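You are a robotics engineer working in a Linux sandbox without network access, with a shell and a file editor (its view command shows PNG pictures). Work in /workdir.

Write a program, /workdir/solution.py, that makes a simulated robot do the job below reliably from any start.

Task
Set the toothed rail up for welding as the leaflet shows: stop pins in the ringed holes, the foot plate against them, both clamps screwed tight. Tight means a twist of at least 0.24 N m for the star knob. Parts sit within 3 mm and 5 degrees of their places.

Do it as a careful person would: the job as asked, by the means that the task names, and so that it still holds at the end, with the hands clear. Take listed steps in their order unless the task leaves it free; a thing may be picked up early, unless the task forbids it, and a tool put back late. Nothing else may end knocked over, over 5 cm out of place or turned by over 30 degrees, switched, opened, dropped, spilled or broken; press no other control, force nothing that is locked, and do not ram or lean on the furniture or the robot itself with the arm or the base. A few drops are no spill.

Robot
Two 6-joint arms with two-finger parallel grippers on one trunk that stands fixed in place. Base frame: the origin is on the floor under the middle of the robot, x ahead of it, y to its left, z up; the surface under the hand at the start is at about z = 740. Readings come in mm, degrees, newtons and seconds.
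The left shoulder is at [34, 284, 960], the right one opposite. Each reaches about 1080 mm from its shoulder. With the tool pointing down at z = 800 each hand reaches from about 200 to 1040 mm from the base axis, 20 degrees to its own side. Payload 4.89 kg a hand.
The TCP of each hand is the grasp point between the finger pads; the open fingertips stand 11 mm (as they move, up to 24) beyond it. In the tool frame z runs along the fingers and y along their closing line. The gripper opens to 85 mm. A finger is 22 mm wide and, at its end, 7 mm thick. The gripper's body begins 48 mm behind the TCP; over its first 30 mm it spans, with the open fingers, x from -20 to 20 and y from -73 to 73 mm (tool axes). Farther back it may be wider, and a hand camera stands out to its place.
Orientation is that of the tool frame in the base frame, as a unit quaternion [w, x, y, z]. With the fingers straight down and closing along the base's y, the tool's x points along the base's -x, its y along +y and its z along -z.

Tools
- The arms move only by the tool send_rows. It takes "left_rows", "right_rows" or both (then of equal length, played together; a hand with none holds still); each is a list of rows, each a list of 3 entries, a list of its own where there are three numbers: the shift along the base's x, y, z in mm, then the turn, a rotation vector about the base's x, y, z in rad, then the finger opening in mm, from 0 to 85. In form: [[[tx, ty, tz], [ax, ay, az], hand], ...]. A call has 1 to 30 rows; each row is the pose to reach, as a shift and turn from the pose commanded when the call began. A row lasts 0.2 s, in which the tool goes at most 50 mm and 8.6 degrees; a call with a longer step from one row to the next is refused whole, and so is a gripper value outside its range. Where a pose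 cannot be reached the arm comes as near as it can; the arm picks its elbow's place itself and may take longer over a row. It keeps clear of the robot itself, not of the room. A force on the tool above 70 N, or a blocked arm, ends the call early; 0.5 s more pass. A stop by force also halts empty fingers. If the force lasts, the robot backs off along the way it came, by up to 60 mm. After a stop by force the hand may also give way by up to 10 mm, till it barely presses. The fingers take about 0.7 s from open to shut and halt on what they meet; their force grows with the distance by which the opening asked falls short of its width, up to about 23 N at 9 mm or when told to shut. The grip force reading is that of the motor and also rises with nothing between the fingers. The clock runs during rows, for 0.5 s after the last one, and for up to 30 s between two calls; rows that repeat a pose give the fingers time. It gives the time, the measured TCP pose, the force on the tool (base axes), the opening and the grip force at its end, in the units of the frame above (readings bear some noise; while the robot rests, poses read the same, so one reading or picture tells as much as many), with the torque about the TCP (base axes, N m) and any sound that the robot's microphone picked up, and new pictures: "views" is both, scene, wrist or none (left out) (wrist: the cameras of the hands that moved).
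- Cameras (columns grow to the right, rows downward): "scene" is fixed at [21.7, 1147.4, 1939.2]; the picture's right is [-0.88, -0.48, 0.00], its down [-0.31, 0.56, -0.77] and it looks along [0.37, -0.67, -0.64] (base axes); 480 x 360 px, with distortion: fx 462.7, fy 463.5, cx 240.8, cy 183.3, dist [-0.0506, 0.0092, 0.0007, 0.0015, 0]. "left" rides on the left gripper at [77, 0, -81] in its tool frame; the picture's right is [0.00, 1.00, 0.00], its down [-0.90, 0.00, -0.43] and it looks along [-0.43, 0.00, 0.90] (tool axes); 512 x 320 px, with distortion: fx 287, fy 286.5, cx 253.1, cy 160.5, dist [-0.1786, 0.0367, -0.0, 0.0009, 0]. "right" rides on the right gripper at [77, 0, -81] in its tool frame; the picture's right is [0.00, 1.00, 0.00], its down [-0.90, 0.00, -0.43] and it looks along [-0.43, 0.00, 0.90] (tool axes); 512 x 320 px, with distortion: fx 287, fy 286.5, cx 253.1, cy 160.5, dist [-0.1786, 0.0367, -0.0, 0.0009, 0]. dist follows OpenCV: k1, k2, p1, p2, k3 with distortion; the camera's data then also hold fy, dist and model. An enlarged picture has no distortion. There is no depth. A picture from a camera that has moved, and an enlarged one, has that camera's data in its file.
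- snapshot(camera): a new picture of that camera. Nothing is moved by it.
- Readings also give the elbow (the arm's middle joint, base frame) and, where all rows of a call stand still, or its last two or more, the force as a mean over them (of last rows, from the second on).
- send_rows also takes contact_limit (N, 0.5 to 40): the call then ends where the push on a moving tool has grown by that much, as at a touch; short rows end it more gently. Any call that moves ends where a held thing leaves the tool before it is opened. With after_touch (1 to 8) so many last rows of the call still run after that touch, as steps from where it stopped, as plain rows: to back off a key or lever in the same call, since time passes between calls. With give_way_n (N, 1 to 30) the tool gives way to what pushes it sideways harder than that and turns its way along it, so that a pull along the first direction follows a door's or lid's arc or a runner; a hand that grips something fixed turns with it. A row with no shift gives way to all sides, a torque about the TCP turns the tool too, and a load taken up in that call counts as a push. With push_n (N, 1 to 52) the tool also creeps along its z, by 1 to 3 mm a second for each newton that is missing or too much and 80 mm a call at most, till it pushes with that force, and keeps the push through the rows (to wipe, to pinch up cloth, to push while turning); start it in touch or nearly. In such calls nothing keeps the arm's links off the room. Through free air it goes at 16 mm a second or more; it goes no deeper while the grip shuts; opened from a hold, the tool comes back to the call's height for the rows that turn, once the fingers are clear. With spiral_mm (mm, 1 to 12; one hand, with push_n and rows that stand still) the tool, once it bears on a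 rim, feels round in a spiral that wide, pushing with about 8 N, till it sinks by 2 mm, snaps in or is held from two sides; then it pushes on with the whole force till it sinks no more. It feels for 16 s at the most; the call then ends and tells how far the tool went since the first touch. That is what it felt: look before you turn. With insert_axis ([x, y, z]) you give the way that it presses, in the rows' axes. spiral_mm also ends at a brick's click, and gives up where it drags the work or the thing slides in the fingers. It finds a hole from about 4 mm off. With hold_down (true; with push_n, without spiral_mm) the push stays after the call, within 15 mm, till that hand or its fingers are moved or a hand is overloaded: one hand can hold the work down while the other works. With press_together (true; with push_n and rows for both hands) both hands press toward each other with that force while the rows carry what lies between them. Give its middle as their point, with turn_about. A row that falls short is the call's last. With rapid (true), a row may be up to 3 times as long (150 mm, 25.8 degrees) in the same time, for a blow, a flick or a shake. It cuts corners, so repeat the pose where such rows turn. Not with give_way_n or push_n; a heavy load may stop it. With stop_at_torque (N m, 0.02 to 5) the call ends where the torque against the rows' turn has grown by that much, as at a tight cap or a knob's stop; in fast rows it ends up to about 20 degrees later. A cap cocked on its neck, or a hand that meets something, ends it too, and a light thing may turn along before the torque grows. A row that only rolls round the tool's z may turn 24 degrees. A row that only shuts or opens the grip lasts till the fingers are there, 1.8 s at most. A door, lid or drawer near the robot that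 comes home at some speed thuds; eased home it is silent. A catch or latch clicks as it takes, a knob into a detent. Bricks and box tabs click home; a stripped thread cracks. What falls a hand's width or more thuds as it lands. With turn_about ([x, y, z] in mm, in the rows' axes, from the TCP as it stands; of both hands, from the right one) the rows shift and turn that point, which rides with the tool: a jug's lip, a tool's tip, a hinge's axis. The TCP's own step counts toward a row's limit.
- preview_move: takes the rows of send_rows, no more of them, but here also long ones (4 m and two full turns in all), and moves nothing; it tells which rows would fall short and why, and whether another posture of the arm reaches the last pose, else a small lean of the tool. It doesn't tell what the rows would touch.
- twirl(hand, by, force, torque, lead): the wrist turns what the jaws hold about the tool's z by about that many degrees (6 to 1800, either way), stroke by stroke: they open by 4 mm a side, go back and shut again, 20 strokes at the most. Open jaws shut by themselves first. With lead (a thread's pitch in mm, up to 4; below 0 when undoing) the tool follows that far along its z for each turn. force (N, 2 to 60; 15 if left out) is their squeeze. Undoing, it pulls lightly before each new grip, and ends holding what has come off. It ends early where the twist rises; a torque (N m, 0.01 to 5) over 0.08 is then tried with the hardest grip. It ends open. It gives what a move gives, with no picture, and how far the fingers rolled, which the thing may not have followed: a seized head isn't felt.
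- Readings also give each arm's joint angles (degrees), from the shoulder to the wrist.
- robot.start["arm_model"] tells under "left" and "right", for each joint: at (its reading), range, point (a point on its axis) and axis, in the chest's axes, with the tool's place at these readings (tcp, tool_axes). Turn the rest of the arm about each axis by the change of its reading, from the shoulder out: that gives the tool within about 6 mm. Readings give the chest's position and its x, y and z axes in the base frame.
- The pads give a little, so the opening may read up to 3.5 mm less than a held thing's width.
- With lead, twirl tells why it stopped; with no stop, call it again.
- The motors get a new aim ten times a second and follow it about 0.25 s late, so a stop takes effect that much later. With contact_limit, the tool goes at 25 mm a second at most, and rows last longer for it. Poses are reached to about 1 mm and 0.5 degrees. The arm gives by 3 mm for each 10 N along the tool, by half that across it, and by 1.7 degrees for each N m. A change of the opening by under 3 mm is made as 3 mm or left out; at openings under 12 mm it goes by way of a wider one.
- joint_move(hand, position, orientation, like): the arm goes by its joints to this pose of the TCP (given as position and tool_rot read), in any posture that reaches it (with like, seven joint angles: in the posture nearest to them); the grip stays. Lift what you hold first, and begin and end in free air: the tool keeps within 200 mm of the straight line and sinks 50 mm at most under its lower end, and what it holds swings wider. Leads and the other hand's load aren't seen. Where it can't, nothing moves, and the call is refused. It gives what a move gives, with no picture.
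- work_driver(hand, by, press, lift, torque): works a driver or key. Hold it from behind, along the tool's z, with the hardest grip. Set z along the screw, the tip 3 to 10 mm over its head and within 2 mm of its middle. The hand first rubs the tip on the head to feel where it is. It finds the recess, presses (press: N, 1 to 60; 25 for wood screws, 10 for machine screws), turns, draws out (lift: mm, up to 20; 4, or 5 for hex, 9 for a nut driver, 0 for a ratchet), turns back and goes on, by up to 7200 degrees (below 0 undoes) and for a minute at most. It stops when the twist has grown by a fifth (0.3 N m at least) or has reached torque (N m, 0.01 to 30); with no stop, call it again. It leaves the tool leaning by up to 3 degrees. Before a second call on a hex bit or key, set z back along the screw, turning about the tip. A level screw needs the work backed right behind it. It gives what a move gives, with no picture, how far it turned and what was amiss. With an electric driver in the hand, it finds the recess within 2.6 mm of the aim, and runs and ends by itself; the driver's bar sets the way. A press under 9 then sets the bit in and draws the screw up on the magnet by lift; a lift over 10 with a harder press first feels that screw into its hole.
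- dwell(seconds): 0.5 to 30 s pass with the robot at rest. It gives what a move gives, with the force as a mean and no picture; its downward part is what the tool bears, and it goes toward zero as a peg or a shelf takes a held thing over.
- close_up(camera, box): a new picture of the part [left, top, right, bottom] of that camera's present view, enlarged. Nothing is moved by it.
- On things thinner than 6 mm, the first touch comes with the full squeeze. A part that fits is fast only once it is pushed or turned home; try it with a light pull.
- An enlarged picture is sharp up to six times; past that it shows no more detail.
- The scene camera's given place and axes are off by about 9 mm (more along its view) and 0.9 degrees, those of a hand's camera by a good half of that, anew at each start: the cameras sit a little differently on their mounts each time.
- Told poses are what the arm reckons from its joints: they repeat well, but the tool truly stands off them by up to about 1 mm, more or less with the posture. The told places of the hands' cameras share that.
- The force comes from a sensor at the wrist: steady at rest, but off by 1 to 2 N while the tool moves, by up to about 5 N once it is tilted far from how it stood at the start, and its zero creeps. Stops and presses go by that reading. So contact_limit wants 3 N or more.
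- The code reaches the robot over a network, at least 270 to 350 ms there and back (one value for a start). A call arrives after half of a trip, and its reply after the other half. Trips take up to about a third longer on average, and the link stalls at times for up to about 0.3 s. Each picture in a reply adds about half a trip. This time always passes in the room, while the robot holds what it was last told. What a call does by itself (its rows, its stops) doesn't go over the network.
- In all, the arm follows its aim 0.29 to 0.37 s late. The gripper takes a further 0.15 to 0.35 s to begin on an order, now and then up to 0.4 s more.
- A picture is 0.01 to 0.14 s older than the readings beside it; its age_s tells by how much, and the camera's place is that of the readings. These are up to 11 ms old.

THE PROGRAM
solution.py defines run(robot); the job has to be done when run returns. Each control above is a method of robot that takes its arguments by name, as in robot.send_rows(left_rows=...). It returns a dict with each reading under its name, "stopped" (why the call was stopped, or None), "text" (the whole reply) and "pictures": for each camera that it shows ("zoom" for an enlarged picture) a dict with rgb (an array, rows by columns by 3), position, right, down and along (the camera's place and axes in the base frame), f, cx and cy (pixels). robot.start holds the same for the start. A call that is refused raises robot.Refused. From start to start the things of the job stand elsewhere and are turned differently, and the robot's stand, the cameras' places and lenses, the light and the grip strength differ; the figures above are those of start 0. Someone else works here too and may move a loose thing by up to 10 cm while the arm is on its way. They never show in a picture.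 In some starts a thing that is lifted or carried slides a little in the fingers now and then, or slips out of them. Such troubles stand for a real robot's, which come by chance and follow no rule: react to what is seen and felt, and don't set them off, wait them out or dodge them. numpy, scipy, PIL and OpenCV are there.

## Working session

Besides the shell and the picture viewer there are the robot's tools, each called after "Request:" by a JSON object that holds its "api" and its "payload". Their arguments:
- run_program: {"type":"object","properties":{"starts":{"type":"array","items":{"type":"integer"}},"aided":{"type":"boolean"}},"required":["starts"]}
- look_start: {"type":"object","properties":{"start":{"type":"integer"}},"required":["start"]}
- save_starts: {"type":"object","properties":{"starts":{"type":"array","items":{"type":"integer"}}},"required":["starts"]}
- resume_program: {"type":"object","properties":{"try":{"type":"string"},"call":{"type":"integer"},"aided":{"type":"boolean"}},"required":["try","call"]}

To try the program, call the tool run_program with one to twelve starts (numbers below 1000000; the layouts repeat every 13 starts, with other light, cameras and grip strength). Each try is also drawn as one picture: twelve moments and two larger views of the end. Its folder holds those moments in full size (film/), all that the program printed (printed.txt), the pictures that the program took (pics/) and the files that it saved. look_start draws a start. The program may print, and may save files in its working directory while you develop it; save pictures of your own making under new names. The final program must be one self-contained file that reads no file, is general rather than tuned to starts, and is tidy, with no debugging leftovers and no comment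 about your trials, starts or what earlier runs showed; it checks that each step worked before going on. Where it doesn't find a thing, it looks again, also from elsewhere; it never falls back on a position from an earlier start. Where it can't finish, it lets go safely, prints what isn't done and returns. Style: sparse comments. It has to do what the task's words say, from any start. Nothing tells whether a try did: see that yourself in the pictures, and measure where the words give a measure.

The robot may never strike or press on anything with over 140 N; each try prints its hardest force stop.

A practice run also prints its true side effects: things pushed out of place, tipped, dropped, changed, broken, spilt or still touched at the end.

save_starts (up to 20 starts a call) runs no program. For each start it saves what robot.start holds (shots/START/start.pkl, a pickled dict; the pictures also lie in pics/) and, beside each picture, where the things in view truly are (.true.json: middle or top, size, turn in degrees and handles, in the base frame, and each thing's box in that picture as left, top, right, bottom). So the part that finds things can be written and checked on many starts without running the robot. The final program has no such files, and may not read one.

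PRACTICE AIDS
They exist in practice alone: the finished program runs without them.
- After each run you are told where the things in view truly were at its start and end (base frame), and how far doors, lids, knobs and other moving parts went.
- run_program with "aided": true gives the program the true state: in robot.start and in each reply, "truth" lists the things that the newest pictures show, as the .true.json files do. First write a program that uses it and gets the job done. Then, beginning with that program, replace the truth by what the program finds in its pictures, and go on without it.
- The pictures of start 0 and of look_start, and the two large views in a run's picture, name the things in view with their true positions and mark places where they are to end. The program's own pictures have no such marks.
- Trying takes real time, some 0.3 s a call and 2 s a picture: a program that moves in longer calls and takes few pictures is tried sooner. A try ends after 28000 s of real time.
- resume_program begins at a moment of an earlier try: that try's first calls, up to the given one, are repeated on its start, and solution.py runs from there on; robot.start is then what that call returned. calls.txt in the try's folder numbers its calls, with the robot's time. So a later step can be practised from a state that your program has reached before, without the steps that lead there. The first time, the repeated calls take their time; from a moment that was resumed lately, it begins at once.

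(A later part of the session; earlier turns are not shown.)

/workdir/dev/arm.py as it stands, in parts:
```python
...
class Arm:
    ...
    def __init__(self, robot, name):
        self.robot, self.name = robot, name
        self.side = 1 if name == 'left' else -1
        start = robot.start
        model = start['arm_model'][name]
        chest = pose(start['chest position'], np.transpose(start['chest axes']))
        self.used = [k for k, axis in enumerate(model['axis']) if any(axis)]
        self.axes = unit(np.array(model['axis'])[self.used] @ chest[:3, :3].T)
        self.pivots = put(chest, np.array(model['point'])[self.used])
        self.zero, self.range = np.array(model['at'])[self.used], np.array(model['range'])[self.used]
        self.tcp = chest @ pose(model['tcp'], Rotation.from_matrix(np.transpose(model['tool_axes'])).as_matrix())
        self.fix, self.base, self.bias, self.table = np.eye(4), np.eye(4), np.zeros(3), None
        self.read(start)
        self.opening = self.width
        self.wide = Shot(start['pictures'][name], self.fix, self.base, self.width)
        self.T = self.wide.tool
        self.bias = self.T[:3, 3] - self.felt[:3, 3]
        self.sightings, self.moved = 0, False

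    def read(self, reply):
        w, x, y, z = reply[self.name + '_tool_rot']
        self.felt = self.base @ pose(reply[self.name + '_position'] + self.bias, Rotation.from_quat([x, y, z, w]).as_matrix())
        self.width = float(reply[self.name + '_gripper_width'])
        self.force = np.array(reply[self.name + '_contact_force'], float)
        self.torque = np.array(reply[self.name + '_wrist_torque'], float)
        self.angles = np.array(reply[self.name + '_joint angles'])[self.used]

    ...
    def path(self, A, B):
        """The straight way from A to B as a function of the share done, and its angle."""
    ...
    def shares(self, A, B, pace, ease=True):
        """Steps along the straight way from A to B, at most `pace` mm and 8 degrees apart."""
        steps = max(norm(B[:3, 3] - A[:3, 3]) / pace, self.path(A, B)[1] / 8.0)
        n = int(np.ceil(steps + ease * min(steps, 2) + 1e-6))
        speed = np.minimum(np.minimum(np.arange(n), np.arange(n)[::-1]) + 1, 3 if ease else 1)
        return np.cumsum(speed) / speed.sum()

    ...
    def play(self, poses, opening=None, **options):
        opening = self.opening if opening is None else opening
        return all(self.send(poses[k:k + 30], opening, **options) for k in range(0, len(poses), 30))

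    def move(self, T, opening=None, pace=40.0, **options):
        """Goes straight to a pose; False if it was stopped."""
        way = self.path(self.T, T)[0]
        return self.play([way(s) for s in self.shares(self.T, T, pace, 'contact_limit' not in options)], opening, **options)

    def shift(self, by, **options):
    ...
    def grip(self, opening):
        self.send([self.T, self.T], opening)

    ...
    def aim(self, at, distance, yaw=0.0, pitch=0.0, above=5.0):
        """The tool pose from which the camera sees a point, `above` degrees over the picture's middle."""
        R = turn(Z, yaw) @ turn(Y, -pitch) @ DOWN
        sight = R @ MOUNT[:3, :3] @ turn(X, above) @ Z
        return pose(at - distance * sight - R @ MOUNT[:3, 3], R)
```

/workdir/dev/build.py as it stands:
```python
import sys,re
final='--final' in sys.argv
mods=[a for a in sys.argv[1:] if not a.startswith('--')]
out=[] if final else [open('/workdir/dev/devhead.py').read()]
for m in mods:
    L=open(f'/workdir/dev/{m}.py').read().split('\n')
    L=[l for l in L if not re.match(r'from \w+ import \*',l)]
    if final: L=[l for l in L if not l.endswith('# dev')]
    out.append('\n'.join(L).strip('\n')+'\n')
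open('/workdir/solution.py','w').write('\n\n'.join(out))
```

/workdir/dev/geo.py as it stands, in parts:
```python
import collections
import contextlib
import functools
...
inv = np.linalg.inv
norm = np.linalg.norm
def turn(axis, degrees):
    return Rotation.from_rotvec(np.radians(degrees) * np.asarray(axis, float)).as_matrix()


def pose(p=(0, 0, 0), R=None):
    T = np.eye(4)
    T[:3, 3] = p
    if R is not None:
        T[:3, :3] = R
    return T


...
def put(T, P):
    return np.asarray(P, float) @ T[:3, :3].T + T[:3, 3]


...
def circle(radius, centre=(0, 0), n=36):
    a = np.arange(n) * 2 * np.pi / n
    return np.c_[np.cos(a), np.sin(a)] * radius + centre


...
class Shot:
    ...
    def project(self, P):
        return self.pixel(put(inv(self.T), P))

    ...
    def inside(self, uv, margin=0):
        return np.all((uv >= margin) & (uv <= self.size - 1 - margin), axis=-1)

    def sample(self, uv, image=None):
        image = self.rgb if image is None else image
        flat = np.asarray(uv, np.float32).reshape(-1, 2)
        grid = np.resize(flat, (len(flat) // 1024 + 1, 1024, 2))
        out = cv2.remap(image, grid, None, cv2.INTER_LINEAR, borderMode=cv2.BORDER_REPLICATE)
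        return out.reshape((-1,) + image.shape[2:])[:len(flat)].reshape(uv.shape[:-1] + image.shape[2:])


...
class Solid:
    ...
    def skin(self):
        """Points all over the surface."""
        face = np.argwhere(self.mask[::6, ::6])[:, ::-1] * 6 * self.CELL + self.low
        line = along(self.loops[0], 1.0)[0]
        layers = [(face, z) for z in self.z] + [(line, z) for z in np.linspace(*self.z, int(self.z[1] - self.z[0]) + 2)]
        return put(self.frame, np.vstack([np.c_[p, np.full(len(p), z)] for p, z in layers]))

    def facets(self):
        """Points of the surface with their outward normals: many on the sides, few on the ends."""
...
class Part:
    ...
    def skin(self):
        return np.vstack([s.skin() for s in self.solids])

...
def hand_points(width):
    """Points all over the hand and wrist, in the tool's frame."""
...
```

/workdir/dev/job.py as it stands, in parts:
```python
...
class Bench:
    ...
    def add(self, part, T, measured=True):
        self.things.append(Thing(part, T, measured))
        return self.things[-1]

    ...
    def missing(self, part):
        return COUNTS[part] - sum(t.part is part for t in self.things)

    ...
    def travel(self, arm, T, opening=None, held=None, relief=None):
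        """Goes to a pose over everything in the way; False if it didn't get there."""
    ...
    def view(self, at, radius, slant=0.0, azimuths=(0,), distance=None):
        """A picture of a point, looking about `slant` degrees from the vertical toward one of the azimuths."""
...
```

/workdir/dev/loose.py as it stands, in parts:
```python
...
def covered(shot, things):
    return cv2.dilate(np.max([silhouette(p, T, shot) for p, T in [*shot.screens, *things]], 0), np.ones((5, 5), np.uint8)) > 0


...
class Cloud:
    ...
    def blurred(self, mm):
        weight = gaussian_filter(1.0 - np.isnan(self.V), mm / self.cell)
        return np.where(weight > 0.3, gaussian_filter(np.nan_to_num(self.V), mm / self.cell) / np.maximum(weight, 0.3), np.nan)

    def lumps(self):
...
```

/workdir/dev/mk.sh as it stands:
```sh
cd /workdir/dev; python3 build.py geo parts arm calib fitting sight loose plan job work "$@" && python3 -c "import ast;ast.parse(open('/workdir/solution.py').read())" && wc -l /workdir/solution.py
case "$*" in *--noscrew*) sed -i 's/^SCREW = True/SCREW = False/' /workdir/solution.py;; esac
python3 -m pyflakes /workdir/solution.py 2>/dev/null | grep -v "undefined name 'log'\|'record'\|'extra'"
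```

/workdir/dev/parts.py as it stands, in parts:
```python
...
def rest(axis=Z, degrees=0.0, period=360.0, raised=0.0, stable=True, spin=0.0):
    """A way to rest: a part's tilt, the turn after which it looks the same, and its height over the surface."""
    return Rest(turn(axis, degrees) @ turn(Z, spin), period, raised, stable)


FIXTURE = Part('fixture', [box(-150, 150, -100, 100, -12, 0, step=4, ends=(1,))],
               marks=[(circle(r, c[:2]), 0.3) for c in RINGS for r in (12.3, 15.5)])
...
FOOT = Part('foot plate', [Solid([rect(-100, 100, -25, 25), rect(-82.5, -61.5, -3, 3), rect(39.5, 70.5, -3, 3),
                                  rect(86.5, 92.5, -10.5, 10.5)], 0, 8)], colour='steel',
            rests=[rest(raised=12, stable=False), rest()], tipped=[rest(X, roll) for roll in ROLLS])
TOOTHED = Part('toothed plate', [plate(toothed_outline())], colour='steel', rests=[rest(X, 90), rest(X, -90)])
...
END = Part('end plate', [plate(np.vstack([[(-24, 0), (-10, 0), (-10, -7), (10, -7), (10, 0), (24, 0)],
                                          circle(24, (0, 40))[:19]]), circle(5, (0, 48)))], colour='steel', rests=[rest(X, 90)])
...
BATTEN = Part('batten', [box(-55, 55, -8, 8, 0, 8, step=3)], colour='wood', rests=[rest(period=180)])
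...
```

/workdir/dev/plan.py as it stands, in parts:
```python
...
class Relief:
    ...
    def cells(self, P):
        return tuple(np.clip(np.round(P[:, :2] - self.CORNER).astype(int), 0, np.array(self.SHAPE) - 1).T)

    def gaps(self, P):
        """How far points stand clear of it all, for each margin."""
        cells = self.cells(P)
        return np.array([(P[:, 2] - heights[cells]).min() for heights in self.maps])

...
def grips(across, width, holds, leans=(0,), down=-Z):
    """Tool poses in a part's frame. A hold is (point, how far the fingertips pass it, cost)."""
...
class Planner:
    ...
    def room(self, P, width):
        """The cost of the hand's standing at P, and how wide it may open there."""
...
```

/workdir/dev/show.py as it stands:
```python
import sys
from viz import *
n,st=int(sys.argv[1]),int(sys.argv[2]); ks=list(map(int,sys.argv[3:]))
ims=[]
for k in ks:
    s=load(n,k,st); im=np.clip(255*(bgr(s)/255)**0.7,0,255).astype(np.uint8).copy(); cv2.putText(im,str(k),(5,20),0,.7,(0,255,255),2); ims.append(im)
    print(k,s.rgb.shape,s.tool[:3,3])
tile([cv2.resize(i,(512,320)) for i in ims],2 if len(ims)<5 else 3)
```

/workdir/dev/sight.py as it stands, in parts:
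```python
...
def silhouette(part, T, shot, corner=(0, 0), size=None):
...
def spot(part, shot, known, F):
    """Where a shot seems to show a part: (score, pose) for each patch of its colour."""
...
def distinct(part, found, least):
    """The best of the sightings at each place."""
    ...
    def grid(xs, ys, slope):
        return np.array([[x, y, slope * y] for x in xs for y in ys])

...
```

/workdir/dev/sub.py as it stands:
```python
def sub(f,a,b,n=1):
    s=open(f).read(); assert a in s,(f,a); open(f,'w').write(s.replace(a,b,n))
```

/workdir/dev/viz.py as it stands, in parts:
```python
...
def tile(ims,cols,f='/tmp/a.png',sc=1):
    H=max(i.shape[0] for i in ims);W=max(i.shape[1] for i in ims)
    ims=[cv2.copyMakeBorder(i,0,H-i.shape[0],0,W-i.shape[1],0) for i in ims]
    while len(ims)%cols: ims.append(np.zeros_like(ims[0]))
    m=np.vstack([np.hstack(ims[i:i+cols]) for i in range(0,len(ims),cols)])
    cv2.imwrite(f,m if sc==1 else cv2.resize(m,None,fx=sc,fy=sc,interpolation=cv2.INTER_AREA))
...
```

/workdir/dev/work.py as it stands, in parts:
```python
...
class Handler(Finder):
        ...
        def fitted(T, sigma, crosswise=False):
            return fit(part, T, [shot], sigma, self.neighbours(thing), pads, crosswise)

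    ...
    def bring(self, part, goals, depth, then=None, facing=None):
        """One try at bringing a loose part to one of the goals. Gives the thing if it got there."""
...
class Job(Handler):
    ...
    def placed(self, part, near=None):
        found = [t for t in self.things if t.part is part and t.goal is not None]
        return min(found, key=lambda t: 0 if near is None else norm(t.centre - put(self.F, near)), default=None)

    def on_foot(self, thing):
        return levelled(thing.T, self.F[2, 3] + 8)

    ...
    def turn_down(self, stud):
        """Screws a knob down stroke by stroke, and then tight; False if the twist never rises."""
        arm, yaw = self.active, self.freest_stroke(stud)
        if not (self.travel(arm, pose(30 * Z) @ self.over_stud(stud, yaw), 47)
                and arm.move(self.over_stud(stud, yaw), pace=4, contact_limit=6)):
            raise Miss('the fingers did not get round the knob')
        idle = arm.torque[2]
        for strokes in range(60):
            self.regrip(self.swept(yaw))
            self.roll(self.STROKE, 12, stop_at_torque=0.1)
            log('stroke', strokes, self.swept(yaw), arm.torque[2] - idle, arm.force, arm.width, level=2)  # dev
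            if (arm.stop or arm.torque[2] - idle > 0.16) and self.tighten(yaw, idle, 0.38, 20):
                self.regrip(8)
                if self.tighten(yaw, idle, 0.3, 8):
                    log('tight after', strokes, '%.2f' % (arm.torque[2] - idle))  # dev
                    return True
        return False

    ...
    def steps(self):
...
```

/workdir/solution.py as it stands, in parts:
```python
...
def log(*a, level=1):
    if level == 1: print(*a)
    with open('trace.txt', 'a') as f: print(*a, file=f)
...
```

```bash
cd /workdir/dev; python3 show.py 29 69 138 139 140 141 142 144; grep -n -B8 -A3 "LOST it slipped out of the fingers \[ 539" ../runs/029_start69/trace.txt | cut -c1-200
```

```text
138 (320, 512, 3) [ 527.7  -130.83  887.13]
139 (320, 512, 3) [ 500.42 -198.45  944.35]
140 (320, 512, 3) [ 589.75 -130.72  970.03]
141 (320, 512, 3) [ 460.95 -131.19  944.74]
142 (320, 512, 3) [500.39 -62.86 944.38]
144 (320, 512, 3) [ 524.73 -210.75  937.78]
497-send right 6 {} [ 0.  0. 30.] F [-0.8, 0.3, -0.8] [-0.06, -0.09, -0.01] w 22.0  {}
498-shot 137 right
499-in hand clamp [-1.03  0.09  0.76  0.01  0.61 -0.  ] [0.76 0.66 0.76 1.  ] 22.0 137
500-send right 1 {} [ 0.   0.  13.4] F [-1.1, 0.3, -1.3] [-0.06, -0.13, -0.01] w 22.0  {}
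501-send right 11 {} [-32.64 267.37  73.11] F [-0.7, -0.1, 0.8] [0.02, -0.09, 0.01] w 30.4  {}
502-send right 2 {} [0. 0. 0.] F [-0.6, -0.1, 0.7] [0.0, -0.07, 0.0] w 30.4  {'heard': 'thud'}
503-send right 2 {} [0. 0. 0.] F [-1.1, -0.2, 0.5] [0.02, -0.16, -0.01] w 0.0  {}
504-shot 138 right
505:  LOST it slipped out of the fingers [ 539. -131.  864.] from [ 572. -398.  749.] 138
506-send right 2 {} [0. 0. 0.] F [-1.3, 0.0, 0.7] [-0.01, -0.19, -0.01] w 34.1  {}
507-send right 6 {} [ 0.  0. 40.] F [-1.3, 0.3, 0.9] [-0.05, -0.17, 0.0] w 34.1  {}
508-send right 10 {} [-27.42 -67.58  17.34] F [-1.2, 0.7, 1.1] [-0.14, -0.12, -0.03] w 85.2  {}
```

View /tmp/a.png

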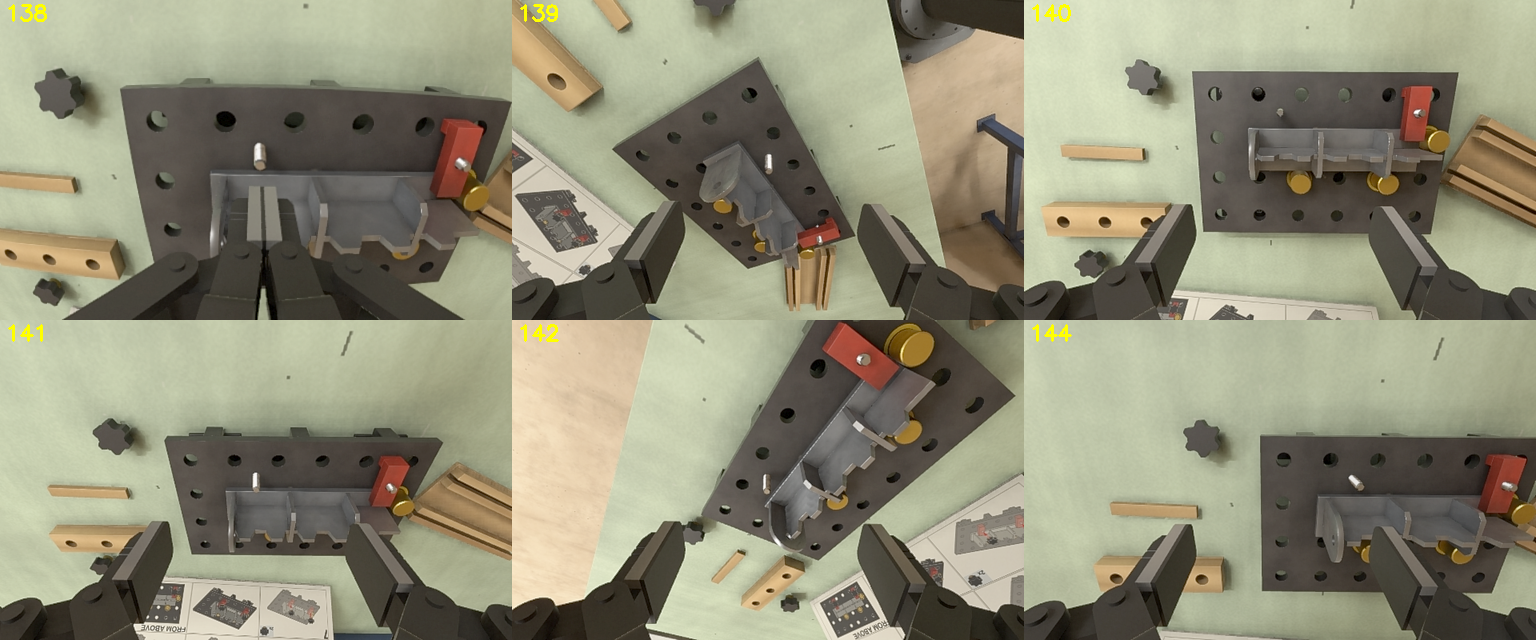

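View /workdir/runs/029_start69/film.png

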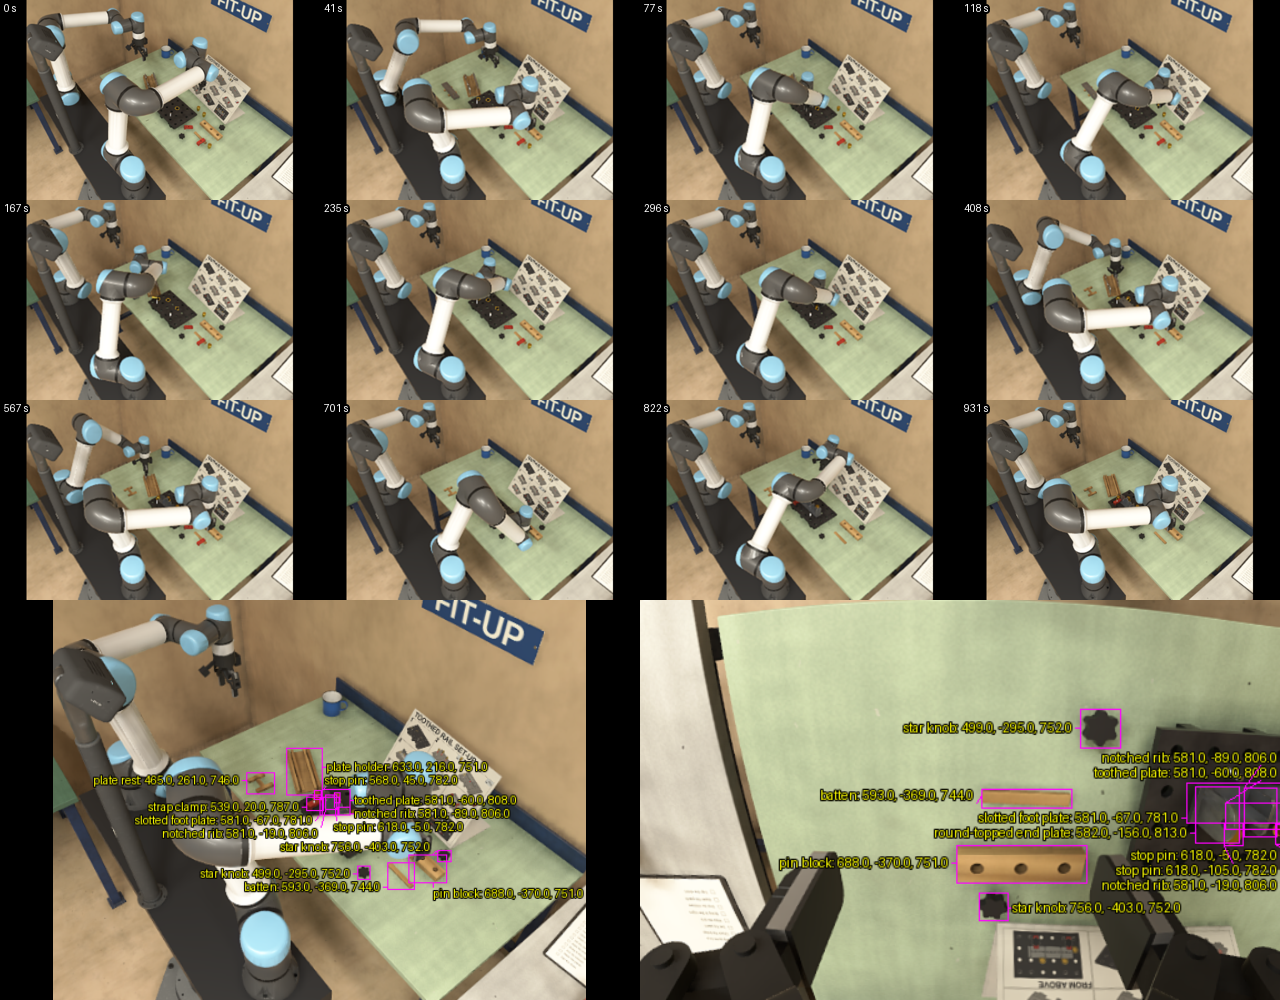

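```bash
cd /workdir/dev; sh mk.sh --final; grep -n "log(\|record\|extra(\|SCREW\|_J\b\|truth\|# dev" ../solution.py; awk 'length>120' ../solution.py | wc -l; for m in geo parts arm calib fitting sight loose plan job work; do grep -n -v '# dev$' $m.py | awk -v m=$m '{l=$0; sub(/^[0-9]+:/,"",l); if (length(l)>120) print m":"$0}'; done
```

```text
1925 /workdir/solution.py
683:    L = np.log(np.vstack([s.sample(uv[s.inside(uv)], cv2.blur(s.rgb, (5, 5))) for s in shots for uv in [s.project(P)]]) + 4)
693:        L = np.log(cv2.GaussianBlur(shot.rgb, (0, 0), 1) + 4)
820:    return np.log(cv2.GaussianBlur(shot.rgb, (0, 0), 1).mean(2) + 4)
881:            total += np.where(valid, np.log(0.04 + np.nan_to_num(value)), 0)
899:            found.append((abs(np.log(sizes[k] / 1.5)), np.r_[P[:, :2].mean(0), np.percentile(P[:, 2], 35)]))
47
geo:176:        found = [(np.c_[face, np.full(len(face), z)], np.tile(side * Z, (len(face), 1))) for z, side in zip(self.z, (-1, 1))]
geo:181:        return np.hstack([put(self.frame, np.vstack([f[0] for f in found])), np.vstack([f[1] for f in found]) @ self.frame[:3, :3].T])
geo:213:        return put(self.frame, np.vstack([f[0] for f in found])), np.vstack([f[1] for f in found]) @ self.frame[:3, :3].T
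parts:21:    line = [(-100, 0), (-82, 0), (-82, -7), (-62, -7), (-62, 0), (40, 0), (40, -7), (70, -7), (70, 0), (87, 0), (87, 42)]
parts:51:                                          circle(24, (0, 40))[:19]]), circle(5, (0, 48)))], colour='steel', rests=[rest(X, 90)])
parts:65:LEAFLET = Part('leaflet', [Solid([[(0, 0), (193, 0), (193, 265)]], -210, 210, pose(R=turn(Z, 90) @ turn(X, 90)), step=20)])
arm:36:        self.felt = self.base @ pose(reply[self.name + '_position'] + self.bias, Rotation.from_quat([x, y, z, w]).as_matrix())
arm:134:        return self.play([way(s) for s in self.shares(self.T, T, pace, 'contact_limit' not in options)], opening, **options)
arm:151:            pic = self.robot.close_up(camera=self.name, box=np.r_[middle - half, middle + half].round().tolist())['pictures']['zoom']
calib:17:                if 9 < a.mean() < 15 and 13 < np.median(b) < 20 and a.std() < 1.6 and all(norm(centre - c) > 20 for c in centres):
sight:11:    L = np.log(np.vstack([s.sample(uv[s.inside(uv)], cv2.blur(s.rgb, (5, 5))) for s in shots for uv in [s.project(P)]]) + 4)
sight:121:    table = np.vstack([grid(np.linspace(-205, 205, 21), (-6, -18), 0), grid((-225, -250, 225, 250), (-10, -5, 0, 5), 0)])
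sight:129:        seen = np.max([s.sample(uv, image) * s.inside(uv) for s, image in zip(shots, images) for uv in [s.project(W)]], 0)
loose:14:    return cv2.dilate(np.max([silhouette(p, T, shot) for p, T in [*shot.screens, *things]], 0), np.ones((5, 5), np.uint8)) > 0
loose:37:            lighter = light - terms @ np.linalg.lstsq(terms[bare][::7] * w[:, None], light[bare][::7] * w, rcond=None)[0]
loose:51:        hidden = shot.sample(uv, np.float32(covered(shot, [k for k in known if k[0] is not FIXTURE]))) + ~shot.inside(uv)
loose:88:        return np.where(weight > 0.3, gaussian_filter(np.nan_to_num(self.V), mm / self.cell) / np.maximum(weight, 0.3), np.nan)
loose:102:        points = np.vstack([self.facets[:n, :3] - self.part.middle + side * step * self.facets[:n, 3:] for side in (-0.7, 1)])
loose:107:            inner, outer = np.split(V.ravel()[np.ravel_multi_index(cells.astype(np.int32).swapaxes(0, 1), V.shape, mode='clip')], 2, 1)
loose:123:                R, p = np.repeat(R, 24, 0) @ Rotation.from_rotvec(moves[:, 3:] / lever).as_matrix(), np.repeat(p, 24, 0) + moves[:, :3]
plan:14:        self.maps = [cv2.dilate(heights, cv2.getStructuringElement(cv2.MORPH_ELLIPSE, (2 * r + 1,) * 2)) for r in (2, 5, 10)]
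plan:62:    return grips(R @ Y, 50 * c + 8 * s, [((x, 0, 4), 25 * s + 4 * c - 2, 3 + abs(x) / 10) for x in (0, -14, 14, -28, 28)], down=R @ -Z)
plan:71:    FOOT: grips(Y, 50, [((x - 1, 0, 4), depth, abs(x) / 10 + 2.5 - depth) for x in (0, -12, 12, -25, 25) for depth in (2.5, 0)]) +
plan:166:                 for i, k in np.argwhere(costs < np.inf) for extra, opening in [self.room(P[i, k], self.options[k].width)]]
plan:176:            if any(giving.query(put(b.grip.G @ pose(-back * Z), hand_points(b.grip.width + 12)), distance_upper_bound=4)[0].min() < 4
plan:190:        spots = [self.relief.free_spot(side * self.arm.side, self.part.radius, far) for far in (400, 260) for side in (1, -1)]
plan:213:        touches = [pose(-own.gaps(put(P, hand_points(0)))[0] * Z) @ P for at in spots if own.gaps(at[None])[0] < at[2] - own.table
plan:217:            if all(self.room(pose(share * by) @ P, 0)[0] < np.inf for share in np.linspace(1, 0, int(norm(by) / 8) + 2)):
job:52:        return [(t.part, t.T) for t in self.things if t is not thing and norm(t.centre - thing.centre) < 150 + t.part.radius]
job:76:        bodies = [(hand, 20)] + ([(put(inv(held.G), held.part.skin[::5]), max(20, 0.4 * held.part.radius))] if held else [])
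job:107:        return [self.view(at, radius, slant, [azimuth], distance) for slant, azimuth in ((40, 75), (0, 0), (40, 0), (40, -75))]
job:149:            self.travel(arm, arm.aim(np.array([self.F[0, 3] + x, self.F[1, 3] + y * arm.side, self.table]), 400, 0, pitch), 85)
job:165:        return [self.add(part, T, False) for T in distinct(part, found, 0.3 if part is BATTEN else 0.52)[:self.missing(part)]]
job:201:        shots = [first, self.view(thing.centre, radius, 42, (0, 60, -60) if round_thing else (lengthwise + 90, lengthwise - 90))]
job:233:            for x, y, yaw in itertools.product(np.arange(-span, span + 1, 16), (-32, 32), (0, 180)[:1 + (part is TOOTHED)]):
job:236:                    T, quality = fit(part, T, shots, [5, 0.5, 0.7, 1, 0.5, 0.4], [(t.part, t.T) for t in [holder, *plates]], T)
job:237:                    if all(np.any(np.abs(put(inv(t.T), T[:3, 3])[:2]) > (t.part.hull[:, 0].max() + 10, 20)) for t in plates):
job:290:            seeds += [t.T @ pose((x, 0, 20.5), turn(Z, 90)) for t in self.things if t.part is TOOTHED for x in range(-96, 86, 4)]
work:17:    SLIDES = (([0.6, 0.4, 0.05, 0.2, 0.4, 0.3], 0), ([0.3, 0.4, 3, 0.2, 4, 0.3], 0.08), ([5, 0.4, 6, 0.2, 9, 0.3], 0.16))
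work:67:            far, quality = max((fitted(pads @ pose(out * Z, turn(Y, pitch)) @ inv(pads) @ before, [1.5, 0, 3, 0, 4, 0], True)
work:121:            # The opening is less likely to lie where the thing has just been stopped; the next aim is the likeliest spot.
work:169:        for near in [t for t in self.things if norm(t.centre - thing.centre) < t.part.radius + thing.part.radius + norm(by)]:
work:244:            shots = [self.view(thing.centre, part.radius + 10, slant, [a]) for slant, a in zip((0, 30, 30), (0, *azimuths))]
work:322:        return self.bring(END, [self.on_foot(self.placed(FOOT)) @ pose((89.5, 0, 0), turn(Z, a)) for a in (90, -90)], 44)
work:346:        crowded = [(relief.gaps(put(self.over_stud(stud, a), hand_points(44))) < 0.7) @ np.array([100, 3, 1]) for a in yaws]
work:443:        steps.update({'foot plate': (self.set_foot,), 'toothed plate': (self.set_toothed,), 'end plate': (self.set_end,),
work:444:                      'rib 1': (self.set_rib, -47), 'rib 2': (self.set_rib, 23), 'foot plate against the pins': (self.close_gap,)})
```

```bash
cd /workdir/dev; mkdir -p bak29; cp geo.py parts.py arm.py calib.py fitting.py sight.py loose.py plan.py job.py work.py bak29/; cp ../solution.py bak29/final_before_wrap.py; python3 - <<'E'
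from sub import sub
sub('geo.py',"""        found = [(np.c_[face, np.full(len(face), z)], np.tile(side * Z, (len(face), 1))) for z, side in zip(self.z, (-1, 1))]
""","""        found = [(np.c_[face, np.full(len(face), z)], np.tile(side * Z, (len(face), 1)))
                 for z, side in zip(self.z, (-1, 1))]
""")
sub('geo.py',"""        return np.hstack([put(self.frame, np.vstack([f[0] for f in found])), np.vstack([f[1] for f in found]) @ self.frame[:3, :3].T])
""","""        return np.hstack(self.framed(found))
""")
sub('geo.py',"""        return put(self.frame, np.vstack([f[0] for f in found])), np.vstack([f[1] for f in found]) @ self.frame[:3, :3].T
""","""        return self.framed(found)

    def framed(self, batches):
        points, directions = map(np.vstack, zip(*batches))
        return put(self.frame, points), directions @ self.frame[:3, :3].T
""")
sub('parts.py',"(70, -7), (70, 0), (87, 0), (87, 42)]","(70, -7), (70, 0),\n            (87, 0), (87, 42)]")
sub('parts.py',"circle(5, (0, 48)))], colour='steel', rests=[rest(X, 90)])","circle(5, (0, 48)))],\n           colour='steel', rests=[rest(X, 90)])")
sub('parts.py',"-210, 210, pose(R=turn(Z, 90) @ turn(X, 90)), step=20)])","-210, 210,\n                                 pose(R=turn(Z, 90) @ turn(X, 90)), step=20)])")
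sub('arm.py',"""        self.felt = self.base @ pose(reply[self.name + '_position'] + self.bias, Rotation.from_quat([x, y, z, w]).as_matrix())
""","""        R = Rotation.from_quat([x, y, z, w]).as_matrix()
        self.felt = self.base @ pose(reply[self.name + '_position'] + self.bias, R)
""")
sub('arm.py',"""        way = self.path(self.T, T)[0]
        return self.play([way(s) for s in self.shares(self.T, T, pace, 'contact_limit' not in options)], opening, **options)
""","""        way, shares = self.path(self.T, T)[0], self.shares(self.T, T, pace, 'contact_limit' not in options)
        return self.play([way(s) for s in shares], opening, **options)
""")
sub('arm.py',"""            pic = self.robot.close_up(camera=self.name, box=np.r_[middle - half, middle + half].round().tolist())['pictures']['zoom']
""","""            window = np.r_[middle - half, middle + half].round().tolist()
            pic = self.robot.close_up(camera=self.name, box=window)['pictures']['zoom']
""")
sub('arm.py',"self.sightings, self.moved = 0, False","self.sightings, self.moved, self.stop = 0, False, None")
sub('calib.py',"""                if 9 < a.mean() < 15 and 13 < np.median(b) < 20 and a.std() < 1.6 and all(norm(centre - c) > 20 for c in centres):
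""","""                is_ring = 9 < a.mean() < 15 and 13 < np.median(b) < 20 and a.std() < 1.6
                if is_ring and all(norm(centre - c) > 20 for c in centres):
""")
sub('sight.py',"""    L = np.log(np.vstack([s.sample(uv[s.inside(uv)], cv2.blur(s.rgb, (5, 5))) for s in shots for uv in [s.project(P)]]) + 4)
""","""    samples = [s.sample(uv[s.inside(uv)], cv2.blur(s.rgb, (5, 5))) for s in shots for uv in [s.project(P)]]
    L = np.log(np.vstack(samples) + 4)
""")
sub('sight.py',"(-6, -18), 0), grid((-225","(-6, -18), 0),\n                       grid((-225")
sub('sight.py',"s.inside(uv) for s, image in zip(shots, images) for uv in [s.project(W)]], 0)","s.inside(uv)\n                       for s, image in zip(shots, images) for uv in [s.project(W)]], 0)")
sub('loose.py',"""    return cv2.dilate(np.max([silhouette(p, T, shot) for p, T in [*shot.screens, *things]], 0), np.ones((5, 5), np.uint8)) > 0
""","""    hidden = np.max([silhouette(p, T, shot) for p, T in [*shot.screens, *things]], 0)
    return cv2.dilate(hidden, np.ones((5, 5), np.uint8)) > 0
""")
sub('loose.py',"""            lighter = light - terms @ np.linalg.lstsq(terms[bare][::7] * w[:, None], light[bare][::7] * w, rcond=None)[0]
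""","""            shading = np.linalg.lstsq(terms[bare][::7] * w[:, None], light[bare][::7] * w, rcond=None)[0]
            lighter = light - terms @ shading
""")
sub('loose.py',"""        hidden = shot.sample(uv, np.float32(covered(shot, [k for k in known if k[0] is not FIXTURE]))) + ~shot.inside(uv)
""","""        taken = covered(shot, [k for k in known if k[0] is not FIXTURE])
        hidden = shot.sample(uv, np.float32(taken)) + ~shot.inside(uv)
""")
sub('loose.py',"""        weight = gaussian_filter(1.0 - np.isnan(self.V), mm / self.cell)
        return np.where(weight > 0.3, gaussian_filter(np.nan_to_num(self.V), mm / self.cell) / np.maximum(weight, 0.3), np.nan)
""","""        weight, total = (gaussian_filter(V, mm / self.cell) for V in (1.0 - np.isnan(self.V), np.nan_to_num(self.V)))
        return np.where(weight > 0.3, total / np.maximum(weight, 0.3), np.nan)
""")
sub('loose.py',"side * step * self.facets[:n, 3:] for side in (-0.7, 1)])","side * step * self.facets[:n, 3:]\n                            for side in (-0.7, 1)])")
sub('loose.py',"""            inner, outer = np.split(V.ravel()[np.ravel_multi_index(cells.astype(np.int32).swapaxes(0, 1), V.shape, mode='clip')], 2, 1)
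""","""            index = np.ravel_multi_index(cells.astype(np.int32).swapaxes(0, 1), V.shape, mode='clip')
            inner, outer = np.split(V.ravel()[index], 2, 1)
""")
sub('loose.py',"""                R, p = np.repeat(R, 24, 0) @ Rotation.from_rotvec(moves[:, 3:] / lever).as_matrix(), np.repeat(p, 24, 0) + moves[:, :3]
""","""                R = np.repeat(R, 24, 0) @ Rotation.from_rotvec(moves[:, 3:] / lever).as_matrix()
                p = np.repeat(p, 24, 0) + moves[:, :3]
""")
sub('plan.py',"(2 * r + 1,) * 2)) for r in (2, 5, 10)]","(2 * r + 1,) * 2))\n                     for r in (2, 5, 10)]")
sub('plan.py',"""    return grips(R @ Y, 50 * c + 8 * s, [((x, 0, 4), 25 * s + 4 * c - 2, 3 + abs(x) / 10) for x in (0, -14, 14, -28, 28)], down=R @ -Z)
""","""    holds = [((x, 0, 4), 25 * s + 4 * c - 2, 3 + abs(x) / 10) for x in (0, -14, 14, -28, 28)]
    return grips(R @ Y, 50 * c + 8 * s, holds, down=R @ -Z)
""")
sub('plan.py',"2.5 - depth) for x in (0, -12, 12, -25, 25) for depth","2.5 - depth)\n                        for x in (0, -12, 12, -25, 25) for depth")
sub('plan.py',"np.argwhere(costs < np.inf) for extra, opening in","np.argwhere(costs < np.inf)\n                 for extra, opening in")
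sub('plan.py',"""            if any(giving.query(put(b.grip.G @ pose(-back * Z), hand_points(b.grip.width + 12)), distance_upper_bound=4)[0].min() < 4
                   for back in (0, 12, 24, 40)):
""","""            coming = (put(b.grip.G @ pose(-back * Z), hand_points(b.grip.width + 12)) for back in (0, 12, 24, 40))
            if any(giving.query(P, distance_upper_bound=4)[0].min() < 4 for P in coming):
""")
sub('plan.py',"self.part.radius, far) for far in (400, 260) for side","self.part.radius, far)\n                 for far in (400, 260) for side")
sub('plan.py',"""        touches = [pose(-own.gaps(put(P, hand_points(0)))[0] * Z) @ P for at in spots if own.gaps(at[None])[0] < at[2] - own.table
""","""        touches = [pose(-own.gaps(put(P, hand_points(0)))[0] * Z) @ P
                   for at in spots if own.gaps(at[None])[0] < at[2] - own.table
""")
sub('plan.py',"""            if all(self.room(pose(share * by) @ P, 0)[0] < np.inf for share in np.linspace(1, 0, int(norm(by) / 8) + 2)):
""","""            if all(self.room(pose(s * by) @ P, 0)[0] < np.inf for s in np.linspace(1, 0, int(norm(by) / 8) + 2)):
""")
sub('job.py',"for t in self.things if t is not thing and norm(t.centre - thing.centre) < 150","for t in self.things\n                if t is not thing and norm(t.centre - thing.centre) < 150")
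sub('job.py',"""        bodies = [(hand, 20)] + ([(put(inv(held.G), held.part.skin[::5]), max(20, 0.4 * held.part.radius))] if held else [])
""","""        bodies = [(hand, 20)]
        if held:
            bodies.append((put(inv(held.G), held.part.skin[::5]), max(20, 0.4 * held.part.radius)))
""")
sub('job.py',"[azimuth], distance) for slant, azimuth in","[azimuth], distance)\n                for slant, azimuth in")
sub('job.py',"""            self.travel(arm, arm.aim(np.array([self.F[0, 3] + x, self.F[1, 3] + y * arm.side, self.table]), 400, 0, pitch), 85)
""","""            at = np.array([self.F[0, 3] + x, self.F[1, 3] + y * arm.side, self.table])
            self.travel(arm, arm.aim(at, 400, 0, pitch), 85)
""")
sub('job.py',"""        return [self.add(part, T, False) for T in distinct(part, found, 0.3 if part is BATTEN else 0.52)[:self.missing(part)]]
""","""        likely = distinct(part, found, 0.3 if part is BATTEN else 0.52)
        return [self.add(part, T, False) for T in likely[:self.missing(part)]]
""")
sub('job.py',"""        shots = [first, self.view(thing.centre, radius, 42, (0, 60, -60) if round_thing else (lengthwise + 90, lengthwise - 90))]
""","""        azimuths = (0, 60, -60) if round_thing else (lengthwise + 90, lengthwise - 90)
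        shots = [first, self.view(thing.centre, radius, 42, azimuths)]
""")
sub('job.py',"""            for x, y, yaw in itertools.product(np.arange(-span, span + 1, 16), (-32, 32), (0, 180)[:1 + (part is TOOTHED)]):
""","""            others, yaws = [(t.part, t.T) for t in [holder, *plates]], (0, 180) if part is TOOTHED else (0,)
            for x, y, yaw in itertools.product(np.arange(-span, span + 1, 16), (-32, 32), yaws):
""")
sub('job.py',"[5, 0.5, 0.7, 1, 0.5, 0.4], [(t.part, t.T) for t in [holder, *plates]], T)","[5, 0.5, 0.7, 1, 0.5, 0.4], others, T)")
sub('job.py',"+ 10, 20)) for t in plates):","+ 10, 20))\n                           for t in plates):")
sub('job.py',"turn(Z, 90)) for t in self.things if t.part is TOOTHED for x in","turn(Z, 90))\n                      for t in self.things if t.part is TOOTHED for x in")
sub('work.py',"""    SLIDES = (([0.6, 0.4, 0.05, 0.2, 0.4, 0.3], 0), ([0.3, 0.4, 3, 0.2, 4, 0.3], 0.08), ([5, 0.4, 6, 0.2, 9, 0.3], 0.16))
""","""    # Ways in which a held thing may have slid between the pads, each with a doubt that its fit has to outweigh.
    SLIDES = (([0.6, 0.4, 0.05, 0.2, 0.4, 0.3], 0), ([0.3, 0.4, 3, 0.2, 4, 0.3], 0.08),
              ([5, 0.4, 6, 0.2, 9, 0.3], 0.16))
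""")
sub('work.py',"""            far, quality = max((fitted(pads @ pose(out * Z, turn(Y, pitch)) @ inv(pads) @ before, [1.5, 0, 3, 0, 4, 0], True)
                                for out in (11, 22) for pitch in (-12, 0, 12)), key=lambda f: f[1])
""","""            slid = [pads @ pose(out * Z, turn(Y, pitch)) @ inv(pads) @ before
                    for out in (11, 22) for pitch in (-12, 0, 12)]
            far, quality = max((fitted(U, [1.5, 0, 3, 0, 4, 0], True) for U in slid), key=lambda f: f[1])
""")
sub('work.py',"# The opening is less likely to lie where the thing has just been stopped; the next aim is the likeliest spot.","# The opening is less likely to lie where the thing was stopped; the next aim is the likeliest spot.")
sub('work.py',"""        for near in [t for t in self.things if norm(t.centre - thing.centre) < t.part.radius + thing.part.radius + norm(by)]:
""","""        reach = thing.part.radius + norm(by)
        for near in [t for t in self.things if norm(t.centre - thing.centre) < t.part.radius + reach]:
""")
sub('work.py',"slant, [a]) for slant, a in zip((0, 30, 30)","slant, [a])\n                     for slant, a in zip((0, 30, 30)")
sub('work.py',"""        return self.bring(END, [self.on_foot(self.placed(FOOT)) @ pose((89.5, 0, 0), turn(Z, a)) for a in (90, -90)], 44)
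""","""        foot = self.on_foot(self.placed(FOOT))
        return self.bring(END, [foot @ pose((89.5, 0, 0), turn(Z, a)) for a in (90, -90)], 44)
""")
sub('work.py',"@ np.array([100, 3, 1]) for a in yaws]","@ np.array([100, 3, 1])\n                   for a in yaws]")
sub('work.py',"""        steps.update({'foot plate': (self.set_foot,), 'toothed plate': (self.set_toothed,), 'end plate': (self.set_end,),
                      'rib 1': (self.set_rib, -47), 'rib 2': (self.set_rib, 23), 'foot plate against the pins': (self.close_gap,)})
""","""        steps.update({'foot plate': (self.set_foot,), 'toothed plate': (self.set_toothed,),
                      'end plate': (self.set_end,), 'rib 1': (self.set_rib, -47), 'rib 2': (self.set_rib, 23),
                      'foot plate against the pins': (self.close_gap,)})
""")
sub('work.py',"for strokes in range(60):","for _ in range(60):")
sub('work.py',"log('stroke', strokes,","log('stroke', _,")
sub('work.py',"log('tight after', strokes,","log('tight after', _,")
sub('geo.py',"import collections\n",'"""Sets the toothed rail up for welding: stop pins, foot plate, toothed plate, end plate, ribs, clamps, star knobs."""\nimport collections\n')
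E
sh mk.sh --final; awk 'length>120' ../solution.py; python3 - <<'E'
import ast,builtins,symtable
src=open('/workdir/solution.py').read()
ns={}; exec(compile(src,'s','exec'),ns)
def walk(t):
    for s in t.get_symbols():
        if s.is_global() and s.is_referenced() and s.get_name() not in ns and not hasattr(builtins,s.get_name()): print('undefined',t.get_name(),s.get_name())
    for c in t.get_children(): walk(c)
walk(symtable.symtable(src,'s','exec'))
tree=ast.parse(src)
names=[n.id for n in ast.walk(tree) if isinstance(n,ast.Name) and isinstance(n.ctx,ast.Load)]+[n.attr for n in ast.walk(tree) if isinstance(n,ast.Attribute)]
for n in ast.walk(tree):
    if isinstance(n,(ast.FunctionDef,ast.ClassDef)) and n.name not in names: print('unused',n.name)
    if isinstance(n,ast.FunctionDef):
        st={m.id for m in ast.walk(n) if isinstance(m,ast.Name) and isinstance(m.ctx,ast.Store)}|{a.arg for a in n.args.args}
        ld={m.id for m in ast.walk(n) if isinstance(m,ast.Name) and isinstance(m.ctx,ast.Load)}
        if st-ld-{'_','self'}: print('unused local',n.name,st-ld-{'_','self'})
for k in ns:
    if k not in names and not k.startswith('__'): print('unused global',k)
E
grep -n "#" ../solution.py
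```

```text
1970 /workdir/solution.py
undefined top c
undefined top r
undefined top roll
undefined top y
undefined top x
undefined top a
undefined top g
undefined top depth
undefined top cost
unused run
unused __init__
unused __init__
unused __init__
unused __init__
unused __init__
unused __init__
unused __init__
unused __init__
unused __init__
unused global run
558:            # The arm settles up to half a millimetre off its command, so the command is known as a running mean.
849:        # On the fixture, steel is what is lighter than the fixture's own smooth shading.
1530:    # Ways in which a held thing may have slid between the pads, each with a doubt that its fit has to outweigh.
1630:            # The opening is less likely to lie where the thing was stopped; the next aim is the likeliest spot.
```

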